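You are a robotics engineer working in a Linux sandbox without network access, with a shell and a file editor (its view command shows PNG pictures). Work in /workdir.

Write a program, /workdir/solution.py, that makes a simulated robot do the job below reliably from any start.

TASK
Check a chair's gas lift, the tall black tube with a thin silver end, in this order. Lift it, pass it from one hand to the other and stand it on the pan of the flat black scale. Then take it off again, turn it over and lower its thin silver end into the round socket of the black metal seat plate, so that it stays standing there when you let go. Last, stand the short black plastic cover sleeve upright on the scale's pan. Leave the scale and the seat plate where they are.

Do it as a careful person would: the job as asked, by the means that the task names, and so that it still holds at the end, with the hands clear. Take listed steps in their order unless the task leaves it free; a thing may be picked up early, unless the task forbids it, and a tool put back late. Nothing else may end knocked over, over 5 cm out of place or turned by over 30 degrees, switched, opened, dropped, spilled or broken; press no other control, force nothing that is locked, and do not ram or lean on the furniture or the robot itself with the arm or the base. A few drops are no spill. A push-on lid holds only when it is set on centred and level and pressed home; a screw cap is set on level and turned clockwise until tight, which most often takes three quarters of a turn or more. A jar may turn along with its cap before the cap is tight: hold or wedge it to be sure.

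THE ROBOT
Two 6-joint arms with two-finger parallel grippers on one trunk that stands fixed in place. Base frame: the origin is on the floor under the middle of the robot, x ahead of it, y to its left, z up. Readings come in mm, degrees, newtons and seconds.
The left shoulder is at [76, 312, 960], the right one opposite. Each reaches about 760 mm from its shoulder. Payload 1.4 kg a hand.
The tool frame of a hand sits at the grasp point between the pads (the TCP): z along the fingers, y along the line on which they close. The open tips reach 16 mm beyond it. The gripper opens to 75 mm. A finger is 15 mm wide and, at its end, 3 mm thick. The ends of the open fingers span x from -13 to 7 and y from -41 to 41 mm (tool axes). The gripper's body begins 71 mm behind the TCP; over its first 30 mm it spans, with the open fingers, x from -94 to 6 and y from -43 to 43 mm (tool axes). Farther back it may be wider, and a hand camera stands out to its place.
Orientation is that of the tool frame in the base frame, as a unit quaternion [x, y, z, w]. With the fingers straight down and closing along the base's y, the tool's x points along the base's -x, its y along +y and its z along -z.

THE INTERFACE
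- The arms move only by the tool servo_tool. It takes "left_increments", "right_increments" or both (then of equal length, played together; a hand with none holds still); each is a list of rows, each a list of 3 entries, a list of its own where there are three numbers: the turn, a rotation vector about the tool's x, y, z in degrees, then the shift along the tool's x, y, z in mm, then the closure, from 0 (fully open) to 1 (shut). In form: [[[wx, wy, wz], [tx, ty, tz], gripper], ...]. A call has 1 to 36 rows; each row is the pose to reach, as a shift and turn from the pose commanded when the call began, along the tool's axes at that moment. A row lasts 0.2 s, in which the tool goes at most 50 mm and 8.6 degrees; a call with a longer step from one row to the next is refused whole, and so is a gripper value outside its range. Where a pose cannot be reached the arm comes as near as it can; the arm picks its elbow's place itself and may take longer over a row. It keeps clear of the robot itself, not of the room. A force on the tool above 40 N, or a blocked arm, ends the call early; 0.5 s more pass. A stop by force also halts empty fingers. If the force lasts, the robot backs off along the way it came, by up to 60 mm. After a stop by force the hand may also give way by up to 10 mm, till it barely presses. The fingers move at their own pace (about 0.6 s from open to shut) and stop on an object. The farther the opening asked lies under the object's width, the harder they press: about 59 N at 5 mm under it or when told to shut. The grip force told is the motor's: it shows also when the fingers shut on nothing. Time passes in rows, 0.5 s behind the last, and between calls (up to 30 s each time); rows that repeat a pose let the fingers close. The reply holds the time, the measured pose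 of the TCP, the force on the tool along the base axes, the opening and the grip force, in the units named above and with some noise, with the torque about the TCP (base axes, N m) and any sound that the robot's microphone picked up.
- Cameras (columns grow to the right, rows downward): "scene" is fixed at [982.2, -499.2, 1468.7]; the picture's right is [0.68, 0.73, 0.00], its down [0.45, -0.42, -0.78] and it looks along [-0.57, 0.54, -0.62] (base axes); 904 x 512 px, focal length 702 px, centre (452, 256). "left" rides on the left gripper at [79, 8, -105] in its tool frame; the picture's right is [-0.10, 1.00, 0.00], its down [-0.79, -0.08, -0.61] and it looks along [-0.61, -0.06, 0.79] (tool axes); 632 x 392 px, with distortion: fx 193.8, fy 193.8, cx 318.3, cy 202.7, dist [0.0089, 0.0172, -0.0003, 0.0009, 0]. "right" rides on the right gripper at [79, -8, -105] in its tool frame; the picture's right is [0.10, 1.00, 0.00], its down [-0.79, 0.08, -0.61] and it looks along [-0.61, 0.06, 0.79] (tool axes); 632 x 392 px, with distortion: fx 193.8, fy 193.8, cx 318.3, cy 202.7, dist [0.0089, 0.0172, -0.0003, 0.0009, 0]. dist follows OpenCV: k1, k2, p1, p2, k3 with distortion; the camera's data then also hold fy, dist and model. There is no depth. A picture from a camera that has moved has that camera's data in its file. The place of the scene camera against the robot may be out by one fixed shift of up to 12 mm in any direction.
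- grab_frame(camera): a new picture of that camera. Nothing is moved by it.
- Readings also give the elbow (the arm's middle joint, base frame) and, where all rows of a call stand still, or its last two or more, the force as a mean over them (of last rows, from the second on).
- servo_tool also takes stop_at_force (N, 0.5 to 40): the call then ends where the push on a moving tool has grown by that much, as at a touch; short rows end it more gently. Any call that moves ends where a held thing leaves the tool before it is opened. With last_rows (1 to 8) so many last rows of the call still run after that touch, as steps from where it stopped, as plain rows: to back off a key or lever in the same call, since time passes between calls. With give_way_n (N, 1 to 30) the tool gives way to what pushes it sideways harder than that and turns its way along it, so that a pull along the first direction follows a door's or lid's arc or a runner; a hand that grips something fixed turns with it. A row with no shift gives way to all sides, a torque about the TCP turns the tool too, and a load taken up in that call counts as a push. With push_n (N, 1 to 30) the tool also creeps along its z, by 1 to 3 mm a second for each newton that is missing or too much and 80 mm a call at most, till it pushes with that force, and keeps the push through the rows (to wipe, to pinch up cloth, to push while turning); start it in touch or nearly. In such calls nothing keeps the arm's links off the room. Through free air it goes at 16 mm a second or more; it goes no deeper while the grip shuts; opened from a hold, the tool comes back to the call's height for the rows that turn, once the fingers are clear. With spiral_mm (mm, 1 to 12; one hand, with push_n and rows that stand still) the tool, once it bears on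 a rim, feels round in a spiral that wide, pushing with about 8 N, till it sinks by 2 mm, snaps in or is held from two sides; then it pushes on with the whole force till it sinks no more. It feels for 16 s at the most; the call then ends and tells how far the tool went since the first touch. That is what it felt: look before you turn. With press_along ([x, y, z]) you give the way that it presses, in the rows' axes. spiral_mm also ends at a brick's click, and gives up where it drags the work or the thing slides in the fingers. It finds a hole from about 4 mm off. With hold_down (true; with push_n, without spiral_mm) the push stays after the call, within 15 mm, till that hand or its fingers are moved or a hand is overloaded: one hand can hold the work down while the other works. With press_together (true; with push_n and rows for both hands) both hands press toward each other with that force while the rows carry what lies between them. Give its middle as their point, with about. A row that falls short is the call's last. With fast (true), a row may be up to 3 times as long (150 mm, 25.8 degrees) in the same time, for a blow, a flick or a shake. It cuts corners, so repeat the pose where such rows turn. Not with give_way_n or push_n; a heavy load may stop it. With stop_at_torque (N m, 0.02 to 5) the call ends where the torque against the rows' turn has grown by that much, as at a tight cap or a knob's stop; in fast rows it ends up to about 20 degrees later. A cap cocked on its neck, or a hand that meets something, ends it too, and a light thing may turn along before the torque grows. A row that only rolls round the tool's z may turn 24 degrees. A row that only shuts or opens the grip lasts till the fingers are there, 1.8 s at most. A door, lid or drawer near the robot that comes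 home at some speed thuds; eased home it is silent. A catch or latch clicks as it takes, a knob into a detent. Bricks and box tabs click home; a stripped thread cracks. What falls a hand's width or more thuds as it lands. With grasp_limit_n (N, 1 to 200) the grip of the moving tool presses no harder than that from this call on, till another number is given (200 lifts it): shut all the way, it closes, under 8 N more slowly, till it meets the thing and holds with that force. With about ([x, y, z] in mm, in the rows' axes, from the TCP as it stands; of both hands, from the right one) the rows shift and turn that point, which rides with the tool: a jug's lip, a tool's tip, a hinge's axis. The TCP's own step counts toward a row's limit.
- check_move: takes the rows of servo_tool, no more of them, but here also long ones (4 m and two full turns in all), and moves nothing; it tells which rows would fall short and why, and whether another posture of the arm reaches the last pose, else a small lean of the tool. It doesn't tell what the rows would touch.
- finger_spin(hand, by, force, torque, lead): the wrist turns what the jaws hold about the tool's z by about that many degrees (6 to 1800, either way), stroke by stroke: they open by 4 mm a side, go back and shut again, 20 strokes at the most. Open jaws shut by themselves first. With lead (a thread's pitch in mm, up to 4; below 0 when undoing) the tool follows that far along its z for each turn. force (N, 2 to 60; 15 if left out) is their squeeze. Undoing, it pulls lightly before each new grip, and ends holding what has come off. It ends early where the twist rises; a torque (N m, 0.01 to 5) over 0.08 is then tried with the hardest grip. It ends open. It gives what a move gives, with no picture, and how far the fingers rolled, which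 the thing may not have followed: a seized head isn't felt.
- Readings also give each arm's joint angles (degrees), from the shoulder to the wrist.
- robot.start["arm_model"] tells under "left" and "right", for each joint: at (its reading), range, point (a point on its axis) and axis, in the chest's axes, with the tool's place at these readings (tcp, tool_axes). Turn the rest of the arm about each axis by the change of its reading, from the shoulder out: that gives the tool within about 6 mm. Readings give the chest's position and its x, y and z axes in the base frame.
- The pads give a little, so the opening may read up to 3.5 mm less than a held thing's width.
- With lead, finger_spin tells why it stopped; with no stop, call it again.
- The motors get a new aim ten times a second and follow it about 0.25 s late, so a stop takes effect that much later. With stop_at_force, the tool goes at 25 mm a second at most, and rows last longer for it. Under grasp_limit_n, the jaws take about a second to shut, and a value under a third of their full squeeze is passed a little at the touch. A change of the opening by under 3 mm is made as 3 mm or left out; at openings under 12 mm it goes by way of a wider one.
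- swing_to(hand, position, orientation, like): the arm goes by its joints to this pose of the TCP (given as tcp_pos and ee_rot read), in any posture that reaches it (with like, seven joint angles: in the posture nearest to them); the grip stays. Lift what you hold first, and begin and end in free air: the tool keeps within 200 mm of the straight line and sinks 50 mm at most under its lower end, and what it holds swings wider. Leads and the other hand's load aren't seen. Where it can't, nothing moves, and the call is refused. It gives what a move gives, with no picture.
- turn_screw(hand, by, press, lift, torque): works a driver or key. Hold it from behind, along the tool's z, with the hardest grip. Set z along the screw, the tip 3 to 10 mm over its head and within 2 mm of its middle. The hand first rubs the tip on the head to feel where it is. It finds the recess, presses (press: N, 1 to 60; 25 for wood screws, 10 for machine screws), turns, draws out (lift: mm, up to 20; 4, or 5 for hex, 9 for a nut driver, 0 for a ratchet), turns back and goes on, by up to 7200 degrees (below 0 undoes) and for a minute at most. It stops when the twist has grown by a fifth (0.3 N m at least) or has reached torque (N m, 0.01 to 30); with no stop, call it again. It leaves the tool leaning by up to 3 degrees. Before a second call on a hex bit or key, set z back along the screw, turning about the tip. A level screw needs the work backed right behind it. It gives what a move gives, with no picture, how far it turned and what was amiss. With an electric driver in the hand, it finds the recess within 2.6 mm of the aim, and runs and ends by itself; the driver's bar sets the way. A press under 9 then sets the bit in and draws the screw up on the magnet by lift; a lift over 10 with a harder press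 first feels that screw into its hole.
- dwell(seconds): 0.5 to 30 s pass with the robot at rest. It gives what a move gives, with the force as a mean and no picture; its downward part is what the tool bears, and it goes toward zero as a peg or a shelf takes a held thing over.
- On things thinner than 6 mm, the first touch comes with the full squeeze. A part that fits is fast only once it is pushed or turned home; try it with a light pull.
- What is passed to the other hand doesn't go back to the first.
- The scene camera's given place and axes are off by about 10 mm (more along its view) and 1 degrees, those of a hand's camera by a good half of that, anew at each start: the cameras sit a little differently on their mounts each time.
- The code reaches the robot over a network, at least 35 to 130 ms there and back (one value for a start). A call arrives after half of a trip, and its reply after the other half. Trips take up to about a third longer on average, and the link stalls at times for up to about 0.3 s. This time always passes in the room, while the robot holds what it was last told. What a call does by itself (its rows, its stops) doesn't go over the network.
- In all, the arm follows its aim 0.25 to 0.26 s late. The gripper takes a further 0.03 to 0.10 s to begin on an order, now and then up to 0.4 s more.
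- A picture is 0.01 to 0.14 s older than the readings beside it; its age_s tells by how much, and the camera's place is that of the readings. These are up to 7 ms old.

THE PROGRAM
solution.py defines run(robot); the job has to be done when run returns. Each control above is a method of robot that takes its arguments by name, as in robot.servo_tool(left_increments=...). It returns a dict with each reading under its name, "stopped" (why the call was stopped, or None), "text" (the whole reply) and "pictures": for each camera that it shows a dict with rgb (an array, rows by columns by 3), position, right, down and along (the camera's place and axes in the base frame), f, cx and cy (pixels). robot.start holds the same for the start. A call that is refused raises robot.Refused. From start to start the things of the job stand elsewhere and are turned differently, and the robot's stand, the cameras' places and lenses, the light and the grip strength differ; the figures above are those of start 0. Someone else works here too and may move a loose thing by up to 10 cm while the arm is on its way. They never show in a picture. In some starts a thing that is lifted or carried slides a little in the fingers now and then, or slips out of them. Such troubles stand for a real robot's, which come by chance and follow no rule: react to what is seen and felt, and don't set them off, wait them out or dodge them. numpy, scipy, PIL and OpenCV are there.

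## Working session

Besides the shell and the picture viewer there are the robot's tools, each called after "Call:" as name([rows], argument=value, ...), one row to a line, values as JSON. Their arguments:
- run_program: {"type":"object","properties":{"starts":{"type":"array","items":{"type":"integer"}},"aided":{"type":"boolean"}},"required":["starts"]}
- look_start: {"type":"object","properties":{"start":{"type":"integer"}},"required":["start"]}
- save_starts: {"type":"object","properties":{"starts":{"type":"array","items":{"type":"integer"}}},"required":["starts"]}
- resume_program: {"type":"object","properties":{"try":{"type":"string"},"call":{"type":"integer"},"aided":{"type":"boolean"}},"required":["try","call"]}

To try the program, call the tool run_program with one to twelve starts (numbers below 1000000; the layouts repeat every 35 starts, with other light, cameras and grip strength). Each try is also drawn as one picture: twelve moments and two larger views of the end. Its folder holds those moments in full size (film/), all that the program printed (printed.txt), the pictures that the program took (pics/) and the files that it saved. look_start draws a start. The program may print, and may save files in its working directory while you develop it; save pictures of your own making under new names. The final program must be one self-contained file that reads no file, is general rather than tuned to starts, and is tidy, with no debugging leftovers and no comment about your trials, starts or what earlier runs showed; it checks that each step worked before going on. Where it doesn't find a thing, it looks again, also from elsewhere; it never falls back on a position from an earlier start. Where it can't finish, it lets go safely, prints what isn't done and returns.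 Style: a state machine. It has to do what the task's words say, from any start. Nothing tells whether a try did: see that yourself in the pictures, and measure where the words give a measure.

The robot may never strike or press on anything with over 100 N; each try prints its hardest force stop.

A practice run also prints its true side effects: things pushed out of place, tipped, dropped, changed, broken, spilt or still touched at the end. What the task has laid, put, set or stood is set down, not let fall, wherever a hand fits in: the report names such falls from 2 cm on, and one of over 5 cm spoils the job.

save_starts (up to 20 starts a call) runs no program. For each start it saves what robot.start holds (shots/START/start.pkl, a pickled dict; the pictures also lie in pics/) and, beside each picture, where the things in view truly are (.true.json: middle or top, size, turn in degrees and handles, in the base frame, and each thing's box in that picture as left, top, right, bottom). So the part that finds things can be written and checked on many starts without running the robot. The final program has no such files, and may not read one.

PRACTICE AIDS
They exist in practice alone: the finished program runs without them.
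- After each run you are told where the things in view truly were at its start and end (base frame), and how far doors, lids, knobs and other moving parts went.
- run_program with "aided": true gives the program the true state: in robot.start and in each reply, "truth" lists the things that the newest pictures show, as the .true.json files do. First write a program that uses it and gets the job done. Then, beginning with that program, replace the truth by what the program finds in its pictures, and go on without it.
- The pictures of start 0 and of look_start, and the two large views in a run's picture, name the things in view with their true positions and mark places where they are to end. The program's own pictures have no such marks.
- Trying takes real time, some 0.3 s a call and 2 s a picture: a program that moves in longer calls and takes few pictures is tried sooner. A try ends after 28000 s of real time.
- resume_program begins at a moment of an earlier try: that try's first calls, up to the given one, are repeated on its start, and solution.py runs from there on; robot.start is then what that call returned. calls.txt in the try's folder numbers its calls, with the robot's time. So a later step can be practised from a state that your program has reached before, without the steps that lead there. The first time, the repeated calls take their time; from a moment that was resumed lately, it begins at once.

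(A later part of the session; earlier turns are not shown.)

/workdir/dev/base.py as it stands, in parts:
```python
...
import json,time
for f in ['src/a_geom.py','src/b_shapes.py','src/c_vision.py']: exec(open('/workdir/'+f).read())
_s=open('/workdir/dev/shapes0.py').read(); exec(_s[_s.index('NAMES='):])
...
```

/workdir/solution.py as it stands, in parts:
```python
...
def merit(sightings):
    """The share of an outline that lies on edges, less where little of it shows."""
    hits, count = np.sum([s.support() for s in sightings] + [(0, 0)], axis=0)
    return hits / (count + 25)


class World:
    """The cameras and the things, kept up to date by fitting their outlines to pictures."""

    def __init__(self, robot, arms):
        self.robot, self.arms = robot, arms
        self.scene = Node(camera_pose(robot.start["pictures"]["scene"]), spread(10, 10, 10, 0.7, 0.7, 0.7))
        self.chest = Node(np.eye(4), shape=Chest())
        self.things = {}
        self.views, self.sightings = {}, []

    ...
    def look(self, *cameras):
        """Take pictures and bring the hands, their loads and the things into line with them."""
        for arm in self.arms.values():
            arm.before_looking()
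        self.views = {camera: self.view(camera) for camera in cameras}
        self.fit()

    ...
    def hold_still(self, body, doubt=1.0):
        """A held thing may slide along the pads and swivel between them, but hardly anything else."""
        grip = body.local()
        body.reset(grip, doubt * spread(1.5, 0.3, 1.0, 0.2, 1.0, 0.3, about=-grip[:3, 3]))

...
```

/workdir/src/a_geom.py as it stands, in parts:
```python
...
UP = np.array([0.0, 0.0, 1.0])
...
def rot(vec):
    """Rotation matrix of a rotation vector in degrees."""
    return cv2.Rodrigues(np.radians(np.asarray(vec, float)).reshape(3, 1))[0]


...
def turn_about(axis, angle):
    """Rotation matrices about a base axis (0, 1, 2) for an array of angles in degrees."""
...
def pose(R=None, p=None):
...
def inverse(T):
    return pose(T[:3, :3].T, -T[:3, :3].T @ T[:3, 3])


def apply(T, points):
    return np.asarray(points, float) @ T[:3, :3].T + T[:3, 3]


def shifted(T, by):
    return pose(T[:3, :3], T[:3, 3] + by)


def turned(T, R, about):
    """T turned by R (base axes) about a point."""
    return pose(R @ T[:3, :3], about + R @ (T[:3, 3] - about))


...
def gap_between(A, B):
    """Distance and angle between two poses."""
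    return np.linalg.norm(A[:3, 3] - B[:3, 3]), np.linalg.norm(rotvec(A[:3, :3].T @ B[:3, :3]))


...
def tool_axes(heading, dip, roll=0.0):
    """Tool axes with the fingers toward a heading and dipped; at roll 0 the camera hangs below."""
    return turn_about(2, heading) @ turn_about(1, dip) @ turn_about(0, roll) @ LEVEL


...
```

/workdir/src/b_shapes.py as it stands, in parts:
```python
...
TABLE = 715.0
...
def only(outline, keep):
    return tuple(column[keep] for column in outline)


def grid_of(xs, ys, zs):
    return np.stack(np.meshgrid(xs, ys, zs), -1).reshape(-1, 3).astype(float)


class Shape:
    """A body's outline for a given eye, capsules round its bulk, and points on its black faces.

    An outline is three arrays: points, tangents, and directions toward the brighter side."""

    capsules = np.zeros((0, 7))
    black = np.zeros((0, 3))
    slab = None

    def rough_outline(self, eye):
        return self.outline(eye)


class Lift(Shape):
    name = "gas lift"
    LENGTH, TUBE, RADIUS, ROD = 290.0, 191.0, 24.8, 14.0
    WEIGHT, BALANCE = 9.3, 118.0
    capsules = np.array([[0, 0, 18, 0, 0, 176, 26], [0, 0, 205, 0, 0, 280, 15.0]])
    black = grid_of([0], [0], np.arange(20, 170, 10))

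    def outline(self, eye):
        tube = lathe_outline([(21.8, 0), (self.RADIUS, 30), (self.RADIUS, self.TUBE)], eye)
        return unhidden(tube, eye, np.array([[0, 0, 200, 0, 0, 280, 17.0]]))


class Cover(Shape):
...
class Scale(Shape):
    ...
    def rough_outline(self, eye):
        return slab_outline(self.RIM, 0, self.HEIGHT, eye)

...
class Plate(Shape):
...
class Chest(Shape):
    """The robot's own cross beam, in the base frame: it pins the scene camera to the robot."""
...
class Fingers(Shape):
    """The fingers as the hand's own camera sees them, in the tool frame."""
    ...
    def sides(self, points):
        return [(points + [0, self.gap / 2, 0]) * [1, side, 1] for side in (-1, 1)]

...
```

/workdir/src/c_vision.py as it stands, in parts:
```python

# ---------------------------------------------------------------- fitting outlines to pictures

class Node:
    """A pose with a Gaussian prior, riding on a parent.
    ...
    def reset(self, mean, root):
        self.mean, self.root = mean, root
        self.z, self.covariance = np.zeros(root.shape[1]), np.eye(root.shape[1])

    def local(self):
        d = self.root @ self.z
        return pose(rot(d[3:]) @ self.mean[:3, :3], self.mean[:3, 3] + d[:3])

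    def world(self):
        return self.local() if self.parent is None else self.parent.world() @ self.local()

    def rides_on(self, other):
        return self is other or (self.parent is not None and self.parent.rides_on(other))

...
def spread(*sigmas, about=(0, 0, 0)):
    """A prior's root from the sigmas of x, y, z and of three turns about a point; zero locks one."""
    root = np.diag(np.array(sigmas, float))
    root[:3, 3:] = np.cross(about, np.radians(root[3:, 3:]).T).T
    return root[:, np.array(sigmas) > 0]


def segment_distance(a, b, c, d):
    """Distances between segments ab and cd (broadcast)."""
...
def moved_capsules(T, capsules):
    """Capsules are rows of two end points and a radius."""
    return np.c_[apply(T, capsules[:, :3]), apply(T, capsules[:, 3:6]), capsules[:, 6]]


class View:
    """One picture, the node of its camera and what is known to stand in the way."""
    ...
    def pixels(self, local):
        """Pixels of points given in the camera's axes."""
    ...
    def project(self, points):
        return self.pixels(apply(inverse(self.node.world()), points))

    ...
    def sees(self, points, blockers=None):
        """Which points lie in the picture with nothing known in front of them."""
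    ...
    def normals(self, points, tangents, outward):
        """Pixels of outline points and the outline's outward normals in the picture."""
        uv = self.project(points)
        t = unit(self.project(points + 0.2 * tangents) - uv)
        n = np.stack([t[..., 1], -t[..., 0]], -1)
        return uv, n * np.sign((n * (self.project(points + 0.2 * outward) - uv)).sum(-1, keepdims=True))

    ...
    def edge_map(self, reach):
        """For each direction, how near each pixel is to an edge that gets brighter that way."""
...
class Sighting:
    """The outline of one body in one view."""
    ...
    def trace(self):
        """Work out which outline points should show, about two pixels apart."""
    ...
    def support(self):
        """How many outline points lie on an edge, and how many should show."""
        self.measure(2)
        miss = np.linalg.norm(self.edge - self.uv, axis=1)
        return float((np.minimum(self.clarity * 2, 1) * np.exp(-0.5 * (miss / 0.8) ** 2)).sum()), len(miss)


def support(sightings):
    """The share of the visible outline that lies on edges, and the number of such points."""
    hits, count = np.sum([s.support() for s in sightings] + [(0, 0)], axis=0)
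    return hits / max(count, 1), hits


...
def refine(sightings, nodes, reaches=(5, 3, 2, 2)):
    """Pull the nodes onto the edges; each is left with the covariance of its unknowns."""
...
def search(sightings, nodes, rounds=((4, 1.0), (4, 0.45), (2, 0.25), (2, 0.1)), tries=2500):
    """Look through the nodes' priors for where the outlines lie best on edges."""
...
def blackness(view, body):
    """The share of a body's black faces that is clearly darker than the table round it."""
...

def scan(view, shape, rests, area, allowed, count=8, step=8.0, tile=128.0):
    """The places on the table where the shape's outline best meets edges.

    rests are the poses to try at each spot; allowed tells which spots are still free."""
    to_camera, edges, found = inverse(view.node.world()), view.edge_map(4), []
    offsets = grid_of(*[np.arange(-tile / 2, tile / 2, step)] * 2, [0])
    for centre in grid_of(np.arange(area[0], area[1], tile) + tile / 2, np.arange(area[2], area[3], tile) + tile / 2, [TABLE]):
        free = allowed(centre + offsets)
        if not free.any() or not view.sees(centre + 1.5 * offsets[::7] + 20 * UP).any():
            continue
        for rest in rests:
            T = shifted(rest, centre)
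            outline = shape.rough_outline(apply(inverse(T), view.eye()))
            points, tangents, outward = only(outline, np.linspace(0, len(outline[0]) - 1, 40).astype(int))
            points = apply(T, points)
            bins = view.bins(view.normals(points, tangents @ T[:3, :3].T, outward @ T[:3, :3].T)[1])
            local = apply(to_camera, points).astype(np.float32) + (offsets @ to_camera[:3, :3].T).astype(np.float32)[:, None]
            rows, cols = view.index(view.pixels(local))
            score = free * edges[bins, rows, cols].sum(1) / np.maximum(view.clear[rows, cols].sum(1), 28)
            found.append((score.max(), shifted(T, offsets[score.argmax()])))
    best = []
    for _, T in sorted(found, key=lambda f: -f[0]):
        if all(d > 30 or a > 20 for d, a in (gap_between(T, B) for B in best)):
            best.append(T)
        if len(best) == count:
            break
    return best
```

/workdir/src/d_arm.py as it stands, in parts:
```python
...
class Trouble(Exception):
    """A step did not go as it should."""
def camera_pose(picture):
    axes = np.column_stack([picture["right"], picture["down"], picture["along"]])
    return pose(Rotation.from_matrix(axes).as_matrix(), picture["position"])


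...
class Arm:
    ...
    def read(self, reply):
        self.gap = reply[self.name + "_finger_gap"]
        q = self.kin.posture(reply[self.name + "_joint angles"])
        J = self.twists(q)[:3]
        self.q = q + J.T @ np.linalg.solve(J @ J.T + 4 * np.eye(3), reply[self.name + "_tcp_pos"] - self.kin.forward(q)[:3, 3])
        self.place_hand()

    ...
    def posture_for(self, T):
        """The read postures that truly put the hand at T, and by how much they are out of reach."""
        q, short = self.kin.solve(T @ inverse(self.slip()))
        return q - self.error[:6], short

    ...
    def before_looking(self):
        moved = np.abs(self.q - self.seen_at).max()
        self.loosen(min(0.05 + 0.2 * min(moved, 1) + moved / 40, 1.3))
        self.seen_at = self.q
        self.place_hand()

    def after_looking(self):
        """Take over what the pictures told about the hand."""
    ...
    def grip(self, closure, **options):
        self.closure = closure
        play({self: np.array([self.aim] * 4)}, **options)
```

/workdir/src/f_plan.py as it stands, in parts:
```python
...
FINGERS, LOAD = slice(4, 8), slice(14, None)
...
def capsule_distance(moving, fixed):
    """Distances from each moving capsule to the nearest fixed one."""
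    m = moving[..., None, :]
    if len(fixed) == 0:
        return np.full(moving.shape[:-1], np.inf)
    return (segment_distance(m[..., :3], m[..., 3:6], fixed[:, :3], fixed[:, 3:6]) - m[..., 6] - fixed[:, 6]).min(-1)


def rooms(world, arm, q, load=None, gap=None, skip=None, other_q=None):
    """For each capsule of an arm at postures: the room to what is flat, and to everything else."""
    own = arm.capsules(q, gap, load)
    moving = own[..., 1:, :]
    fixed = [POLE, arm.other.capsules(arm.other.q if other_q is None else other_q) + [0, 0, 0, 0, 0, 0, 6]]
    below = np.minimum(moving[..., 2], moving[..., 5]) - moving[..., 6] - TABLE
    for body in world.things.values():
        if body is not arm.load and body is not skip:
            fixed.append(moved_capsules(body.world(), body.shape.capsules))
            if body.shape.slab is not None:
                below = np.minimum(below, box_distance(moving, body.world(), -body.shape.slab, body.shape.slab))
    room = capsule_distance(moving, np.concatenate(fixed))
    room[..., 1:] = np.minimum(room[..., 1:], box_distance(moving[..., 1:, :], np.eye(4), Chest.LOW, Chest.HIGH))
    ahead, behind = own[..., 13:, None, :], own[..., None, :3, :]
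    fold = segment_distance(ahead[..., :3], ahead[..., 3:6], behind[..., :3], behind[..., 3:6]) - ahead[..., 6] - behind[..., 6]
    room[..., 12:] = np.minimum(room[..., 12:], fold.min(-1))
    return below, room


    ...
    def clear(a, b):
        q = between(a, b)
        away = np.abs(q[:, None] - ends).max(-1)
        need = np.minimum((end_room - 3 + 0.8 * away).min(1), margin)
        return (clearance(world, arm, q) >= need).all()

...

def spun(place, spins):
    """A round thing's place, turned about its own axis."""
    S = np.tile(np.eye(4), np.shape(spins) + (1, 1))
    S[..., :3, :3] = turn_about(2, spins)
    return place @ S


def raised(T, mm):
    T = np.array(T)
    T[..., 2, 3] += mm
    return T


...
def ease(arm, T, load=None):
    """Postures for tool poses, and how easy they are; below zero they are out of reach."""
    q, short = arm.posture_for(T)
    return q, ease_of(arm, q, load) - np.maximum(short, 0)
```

View /workdir/pics/a.png

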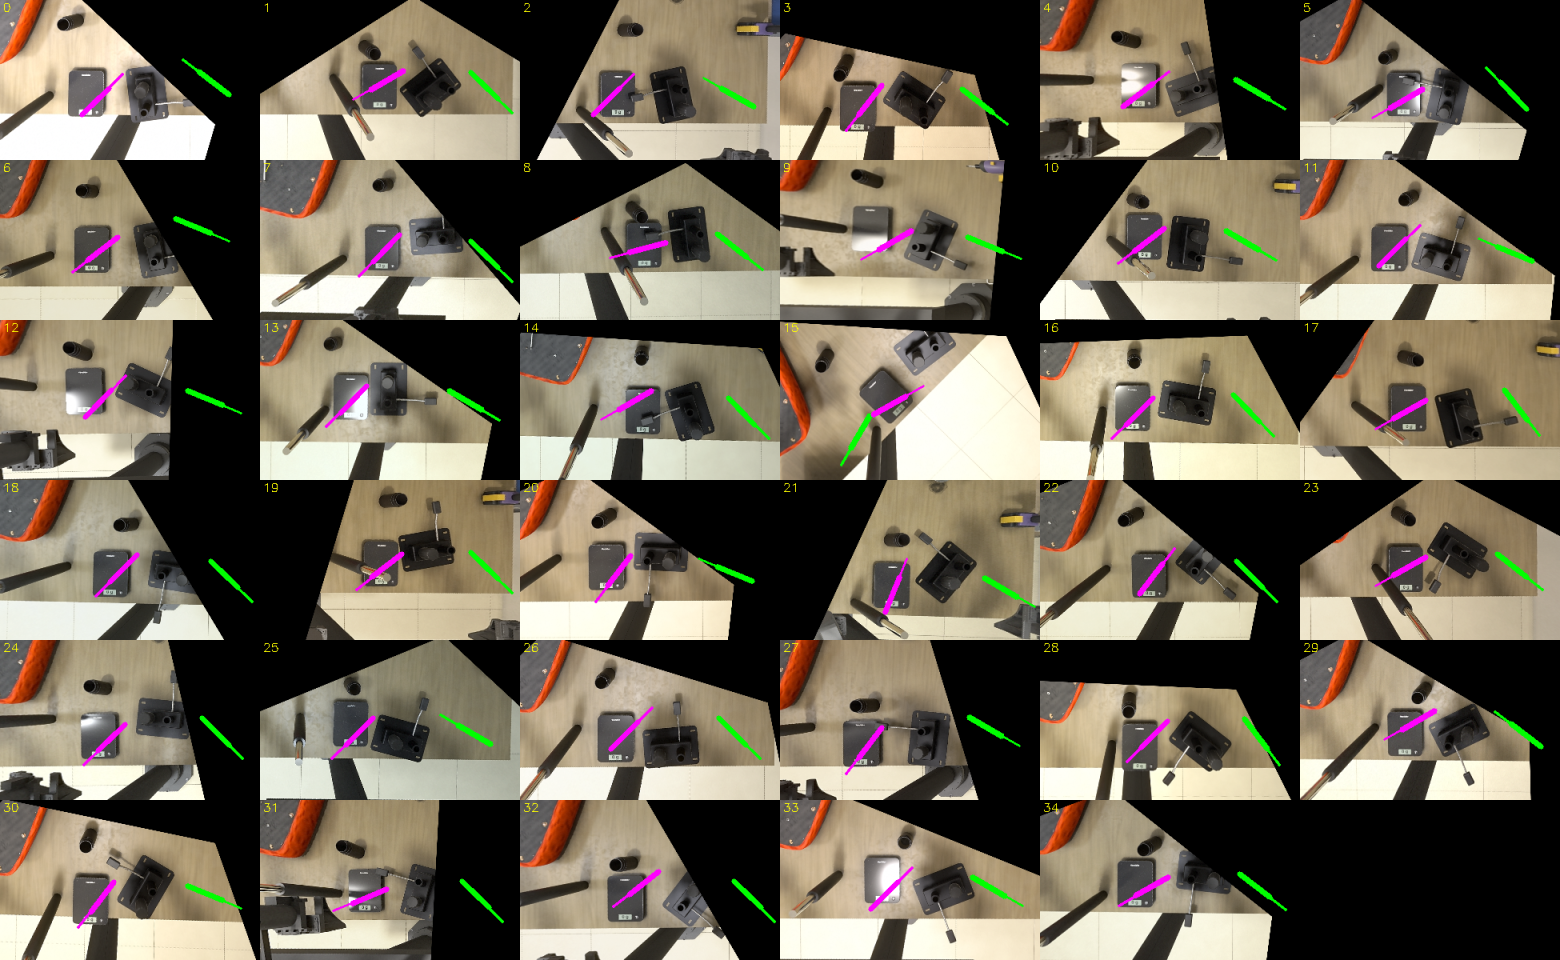

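```bash
cd /workdir; python3 - <<'EOF'
s=open('src/c_vision.py').read()
s=s.replace('''    def local(self):
        d = self.root @ self.z''','''    def commit(self, drift):
        """Make the fitted pose the prior, with its doubt and a drift (a root) on top."""
        variances, ways = np.linalg.eigh(self.root @ self.covariance @ self.root.T + drift @ drift.T)
        keep = variances > 1e-8
        self.reset(self.local(), ways[:, keep] * np.sqrt(variances[keep]))

    def local(self):
        d = self.root @ self.z''')
a=s.index('def scan(')
s=s[:a]+'''def scan(view, shape, rests, area, ground, count=8, step=8.0, tile=128.0):
    """The places where the shape's outline best meets edges.

    rests are the poses to try at each spot; ground gives the spots' heights, nan where there is no room."""
    to_camera, edges, found = inverse(view.node.world()), view.edge_map(4), []
    offsets = grid_of(*[np.arange(-tile / 2, tile / 2, step)] * 2, [0])
    for centre in grid_of(np.arange(area[0], area[1], tile) + tile / 2, np.arange(area[2], area[3], tile) + tile / 2, [TABLE]):
        rise = ground(centre + offsets) - TABLE
        spots = (offsets + rise[:, None] * UP)[np.isfinite(rise)]
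        if len(spots) == 0 or not view.sees(centre + 1.5 * offsets[::7] + 20 * UP).any():
            continue
        for rest in rests:
            T = shifted(rest, centre)
            outline = shape.rough_outline(apply(inverse(T), view.eye()))
            points, tangents, outward = only(outline, np.linspace(0, len(outline[0]) - 1, 40).astype(int))
            points = apply(T, points)
            bins = view.bins(view.normals(points, tangents @ T[:3, :3].T, outward @ T[:3, :3].T)[1])
            local = apply(to_camera, points).astype(np.float32) + (spots @ to_camera[:3, :3].T).astype(np.float32)[:, None]
            rows, cols = view.index(view.pixels(local))
            score = edges[bins, rows, cols].sum(1) / np.maximum(view.clear[rows, cols].sum(1), 28)
            found.append((score.max(), shifted(T, spots[score.argmax()])))
    best = []
    for _, T in sorted(found, key=lambda f: -f[0]):
        if all(d > 30 or a > 20 for d, a in (gap_between(T, B) for B in best)):
            best.append(T)
        if len(best) == count:
            break
    return best
'''
open('src/c_vision.py','w').write(s)

s=open('src/b_shapes.py').read()
s=s.replace("WEIGHT, BALANCE = 9.3, 118.0","WEIGHT, BALANCE = 9.3, 118.0")
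open('src/b_shapes.py','w').write(s)
EOF
cat > src/e_world.py <<'EOF'


# ---------------------------------------------------------------- what stands where

AREA = (220, 988, -768, 640)
POLE = np.array([[0, 0, 860, 0, 0, 1600, 35.0]])
HALF_TURN, HEAD_DOWN, ON_ITS_SIDE = (pose(rot(turn)) for turn in ([0, 0, 180], [180, 0, 0], [0, 90, 0]))
NO_CAPSULES = np.zeros((0, 7))


def spun(place, spins):
    """A place turned about its own z axis by each of some angles."""
    S = np.tile(np.eye(4), np.shape(spins) + (1, 1))
    S[..., :3, :3] = turn_about(2, spins)
    return place @ S


def lying(shape, headings):
    """Poses of a round thing on its side, with its balance point over the origin."""
    return spun(pose(None, shape.RADIUS * UP), headings) @ ON_ITS_SIDE @ pose(None, -shape.BALANCE * UP)


def upright(T):
    return T[2, 2] > 0.9


def play_of(shape, T, mm):
    """The ways in which a thing that rests at T may be off."""
    if shape.slab is not None:
        return spread(mm, mm, 0, 0, 0, mm / 2.5)
    if upright(T):
        return spread(mm, mm, 0, 0, 0, 0)
    return spread(mm, mm, mm / 2, mm / 5, mm / 5, mm / 2, about=shape.BALANCE * T[:3, 2])


def slide_of(grip, mm):
    """A held thing may slide along the pads and swivel between them, but hardly anything else."""
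    return mm * spread(1, 0.12, 0.5, 0.08, 0.5, 0.1, about=-grip[:3, 3])


def merit(sightings):
    """The share of an outline that lies on edges, less where little of it shows."""
    hits, count = np.sum([s.support() for s in sightings] + [(0, 0)], axis=0)
    return hits / (count + 25)


class World:
    """The cameras and the things, kept up to date by fitting their outlines to pictures."""

    SHAPES = (Plate(), Scale(), Lift(), Cover())

    def __init__(self, robot, arms):
        self.robot, self.arms = robot, arms
        self.scene = Node(camera_pose(robot.start["pictures"]["scene"]), spread(10, 10, 10, 0.7, 0.7, 0.7))
        self.chest = Node(np.eye(4), shape=Chest())
        self.things, self.views, self.sightings = {}, {}, []
        self.cells = grid_of(np.arange(AREA[0], AREA[1], 10), np.arange(AREA[2], AREA[3], 10), [TABLE])
        self.bare = np.zeros(len(self.cells), bool)

    def rest(self, shape, T, mm):
        """Note that a thing rests at about this pose."""
        self.things[type(shape)] = Node(T, play_of(shape, T, mm), shape=shape)
        return self.things[type(shape)]

    def missing(self):
        return [shape for shape in self.SHAPES if type(shape) not in self.things]

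    def bulk(self, but=None):
        return np.concatenate([NO_CAPSULES] + [moved_capsules(body.world(), body.shape.capsules)
                                               for body in self.things.values() if body is not but])

    def beside(self, kind, points):
        """How far points lie outside a flat thing's footprint."""
        if kind not in self.things:
            return np.full(len(points), np.inf)
        body = self.things[kind]
        return (np.abs(apply(inverse(body.world()), points)[:, :2]) - body.shape.slab[:2]).max(1)

    # -- pictures

    def view(self, camera):
        picture = self.robot.grab_frame(camera=camera)["pictures"][camera]
        blockers = [POLE]
        for arm in self.arms.values():
            capsules = arm.capsules(arm.q) + [0, 0, 0, 0, 0, 0, 5]
            blockers.append(capsules[:3] if arm.name == camera else capsules)
        view = View(picture, self.scene if camera == "scene" else self.arms[camera].mount, np.concatenate(blockers))
        if camera != "scene":
            fingers, to_camera = Fingers(self.arms[camera].gap), inverse(view.node.local())
            for part in fingers.sides(fingers.BULK) + [fingers.BODY]:
                hull = cv2.convexHull(np.clip(view.pixels(apply(to_camera, part)), -2000, 2000).astype(np.int32))
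                cv2.fillConvexPoly(view.clear, hull, 0)
                cv2.polylines(view.clear, [hull], True, 0, 5)
        return view

    def register_scene(self):
        """Pin the scene camera to the robot's own beam."""
        self.views = {"scene": self.view("scene")}
        sightings = [Sighting(self.views["scene"], self.chest)]
        search(sightings, [self.scene])
        refine(sightings, [self.scene])
        self.scene.commit(spread(3, 3, 3, 0.2, 0.2, 0.2))

    def calibrate_mount(self, arm, views):
        """Find a camera on its mount from its open fingers; gives how well they fit."""
        sightings = [Sighting(view, Node(np.eye(4), parent=arm.hand, shape=Fingers(arm.gap))) for view in views]
        arm.mount.reset(arm.nominal_mount, arm.mount.root)
        search(sightings, [arm.mount], ((4, 1.0), (2, 0.5), (2, 0.25), (2, 0.1)), 6000)
        refine(sightings, [arm.mount])
        return max(support([s])[0] for s in sightings)

    def look(self, *cameras):
        """Take pictures and bring the hands, their loads and the things into line with them."""
        for arm in self.arms.values():
            if arm.load is not None:
                arm.load.commit(slide_of(arm.load.local(), min(0.3 + np.abs(arm.q - arm.seen_at).max() / 3, 4)))
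            arm.before_looking()
        self.views = {camera: self.view(camera) for camera in ("scene",) + cameras}
        self.follow_up([self.views["scene"]])
        self.fit()
        if self.follow_up([self.views[camera] for camera in cameras]):
            self.fit()

    def fit(self):
        bodies = list(self.things.values())
        self.sightings = [Sighting(view, body, bodies) for view in self.views.values() for body in bodies]
        self.sightings.append(Sighting(self.views["scene"], self.chest, bodies))
        self.sightings = [s for s in self.sightings if s.trace() > 6]
        for body in bodies:
            if body.parent is None and np.abs(body.root).max() > 3:
                search([s for s in self.sightings if s.body is body and s.view.node is self.scene], [body])
        unplaced = [arm.hand for arm in self.arms.values()]
        for arm in sorted(self.arms.values(), key=lambda a: a.load is not None):
            unplaced.remove(arm.hand)
            own = [s for s in self.sightings if (s.body.rides_on(arm.hand) or s.view.node.rides_on(arm.hand))
                   and not any(s.body.rides_on(hand) for hand in unplaced)]
            loose = [b for b in bodies if b is arm.load or (b.parent is None and np.abs(b.root).max() > 3)]
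            search([s for s in self.sightings if s in own or (s.body in loose and s.view.node is self.scene)], [arm.hand] + loose)
        refine(self.sightings, [self.scene] + [arm.hand for arm in self.arms.values()] + bodies)
        self.scene.commit(spread(0.3, 0.3, 0.3, 0.02, 0.02, 0.02))
        for arm in self.arms.values():
            arm.after_looking()
        for body in bodies:
            body.commit(play_of(body.shape, body.local(), 0.4) if body.parent is None else slide_of(body.local(), 0.1))

    def shown(self, body, views=None):
        """The share of a thing's outline that pictures bear out, and how many points of it should show."""
        bodies = list(self.things.values())
        hits, count = np.sum([Sighting(view, body, bodies).support() for view in views or self.views.values()], axis=0)
        return hits / max(count, 1), count

    def confirms(self, body):
        """Whether one of the last pictures clearly shows the thing where it is taken to be."""
        return any(share > 0.55 and count > 30 for share, count in (self.shown(body, [v]) for v in self.views.values()))

    def follow_up(self, views):
        """Find again what has been moved; tells whether anything has."""
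        moved = False
        for body in list(self.things.values()):
            for view in views:
                share, count = self.shown(body, [view])
                if body.parent is None and np.abs(body.root).max() < 3 and count > 35 and share < 0.45:
                    fit, T = self.find(body.shape, view, body.world()[:3, 3])
                    if fit > max(0.5, self.rating(view, body) + 0.2):
                        self.rest(body.shape, T, 4)
                        moved = True
                        break
        return moved

    # -- searching

    def rating(self, view, body):
        others = [b for b in self.things.values() if type(b.shape) is not type(body.shape)]
        dark = 1.0 if isinstance(body.shape, Scale) else min(1.0, 0.3 + blackness(view, body))
        return merit([Sighting(view, body, others)]) * dark

    def ground(self, shape, spots):
        """The heights at which a thing could rest at spots; nan where another is in the way."""
        if shape.slab is not None:
            return np.where(self.beside(Plate if isinstance(shape, Scale) else Scale, spots) > 70, TABLE, np.nan)
        heights = TABLE + Scale.HEIGHT * (self.beside(Scale, spots) < 0)
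        return np.where(self.beside(Plate, spots) > (10 if isinstance(shape, Cover) else -45), heights, np.nan)

    def find(self, shape, view, near=None, fallen=False):
        """Search for a thing, all over or near a point; gives how well the best place fits, and its pose."""
        others = [b for b in self.things.values() if type(b.shape) is not type(shape)]
        area = AREA if near is None else (near[0] - 128, near[0] + 127, near[1] - 128, near[1] + 127)
        two_ways = shape.slab is not None or fallen
        rests = lying(shape, np.arange(0, 180, 8)) if fallen else spun(np.eye(4), np.arange(0, 180 if two_ways else 1, 6))
        fits = [(0.0, None)]
        for T in scan(view, shape, rests, area, lambda spots: self.ground(shape, spots)):
            middle = apply(T, shape.BALANCE * UP * fallen)
            for start in (T, turned(T, HALF_TURN[:3, :3], middle))[:1 + two_ways]:
                body = Node(start, np.c_[play_of(shape, start, 9), spread(0, 0, 3, 0, 0, 0)], shape=shape)
                sighting = [Sighting(view, body, others)]
                if fallen:
                    search(sighting, [body], tries=800)
                refine(sighting, [body], (6, 4, 2))
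                place = body.world()
                if not fallen:
                    place[2, 3] = start[2, 3]
                fits.append((self.rating(view, body), place))
        return max(fits, key=lambda fit: fit[0])

    def map_table(self, view):
        """Note the cells that a picture shows to be bare table: those that look like most of it."""
        seen = view.sees(self.cells, self.bulk() + [0, 0, 0, 0, 0, 0, 3])
        seen &= (self.beside(Scale, self.cells) > 0) & (self.beside(Plate, self.cells) > 0)
        seen &= apply(inverse(self.things[Scale].world()), self.cells)[:, 1] > -Scale.slab[1]
        near = seen & (np.minimum(self.beside(Scale, self.cells), self.beside(Plate, self.cells)) < 150)
        if near.sum() > 80:
            colours = np.log(cv2.blur(view.rgb, (3, 3))[view.index(view.project(self.cells))] + 8.0)
            off = colours - np.median(colours[near], axis=0)
            bright = off.mean(1)
            self.bare |= seen & (np.abs(bright + 0.1) < 0.45) & (np.abs(off - bright[:, None]).max(1) < 0.08)

    def elbow_room(self, points):
        """How far points lie from anything that is not known to be bare table."""
        columns, rows = len(np.unique(self.cells[:, 0])), len(np.unique(self.cells[:, 1]))
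        bare = cv2.medianBlur(self.bare.reshape(rows, columns).astype(np.uint8), 3)
        room = 10 * cv2.distanceTransform(np.pad(bare, 1), cv2.DIST_L2, 5) - 5
        index = np.clip(np.rint((points[..., :2] - self.cells[0, :2]) / 10).astype(int) + 1, 0, [columns + 1, rows + 1])
        return room[index[..., 1], index[..., 0]]
EOF
python3 - <<'EOF'
s=open('/workdir/src/b_shapes.py').read()
s=s.replace("""    slab = None

    def rough""","""    slab = None
    BALANCE = 0.0

    def rough""")
open('/workdir/src/b_shapes.py','w').write(s)
s=open('/workdir/src/f_plan.py').read()
a=s.index('def spun('); b=s.index('def raised(')
s=s[:a]+s[b:]
s=s.replace("    below = np.minimum(moving[..., 2], moving[..., 5]) - moving[..., 6] - TABLE\n",
"    below = np.minimum(moving[..., 2], moving[..., 5]) - moving[..., 6] - TABLE - Lift.LENGTH * (Lift not in world.things)\n")
s+='''

ENOUGH = 15.0


def rate(world, arm, stages, cost=0.0, most=1200, **situation):
    """Score ways of doing something; each stage is (tool poses, load), with one pose for each way.

    The score is the least ease or half the least room, up to ENOUGH, less the cost. The fingertips
    may come close to what is flat, and the load may rest on it."""
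    solved = [ease(arm, T, load) for T, load in stages]
    score = np.minimum(np.min([e for _, e in solved], axis=0), ENOUGH)
    order = np.argsort(cost - score)[:most]
    order = order[score[order] > -5]
    for (q, _), (_, load) in zip(solved, stages):
        below, room = rooms(world, arm, q[order], load, **situation)
        below[:, FINGERS] += 18
        below[:, LOAD] += 100
        score[order] = np.minimum(score[order], np.minimum(below, room).min(-1) / 2)
    score[~np.isin(np.arange(len(score)), order)] = -np.inf
    return score, solved[0][0]


def strain(arm, T):
    """A small cost that favours straight wrists and short moves."""
    q = arm.posture_for(T)[0]
    return 0.03 * np.abs(q[..., 4]) + 0.01 * np.abs(q - arm.q).max(-1)


def lookout(world, arm, points, other_q=None, load_at=None, avoid=()):
    """A posture from which an arm's camera sees points well, and not along any of the avoided lines."""
    random, count, middle = np.random.default_rng(len(avoid)), 6000, points.mean(0)
    heading, dip = random.uniform(-180, 180, count), random.uniform(12, 70, count)
    sight, distance = tool_axes(heading, dip)[..., 2], random.uniform(200, 480, count)
    T = np.tile(np.eye(4), (count, 1, 1))
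    T[:, :3, :3] = tool_axes(heading + random.uniform(-40, 40, count), dip + random.uniform(5, 40, count))
    eyes = middle - distance[:, None] * sight
    T[:, :3, 3] = eyes - T[:, :3, :3] @ arm.mount.local()[:3, 3]
    q, easy = ease(arm, T)
    T, q, eyes, heading, distance = (a[easy > 8] for a in (T, q, eyes, heading, distance))
    other = arm.other.capsules(arm.other.q if other_q is None else other_q, load=load_at)
    room = np.minimum(np.minimum(*rooms(world, arm, q, other_q=other_q)), capsule_distance(arm.capsules(q)[:, 1:], other)).min(-1)
    local = np.einsum("nji,nkj->nki", (T @ arm.mount.local())[:, :3, :3], points - eyes[:, None])
    seen = arm.sample_view.clear[arm.sample_view.index(arm.sample_view.pixels(local))] > 0
    blockers = np.r_[other[:14], world.bulk(arm.other.load)]
    blockers = blockers[(segment_distance(points[:, None], points[:, None], blockers[:, :3], blockers[:, 3:6]) > blockers[:, 6]).all(0)]
    gaps = segment_distance(eyes[:, None, None], points[None, :, None], blockers[:, :3], blockers[:, 3:6]) - blockers[:, 6]
    score = (seen & (gaps.min(-1) > 8)).mean(1) ** 2 / (distance + 150) * (room > 55)
    for eye in avoid:
        score *= 0.25 + np.abs(np.sin(np.radians(heading) - np.arctan2(*(middle - eye)[1::-1])))
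    if not score.any():
        raise Trouble(f"the {arm.name} camera finds no place to look from")
    return q[(score * (1 - np.abs(q - arm.q).max(-1) / 900)).argmax()]
'''
open('/workdir/src/f_plan.py','w').write(s)
EOF
```

```text
(no output)
```

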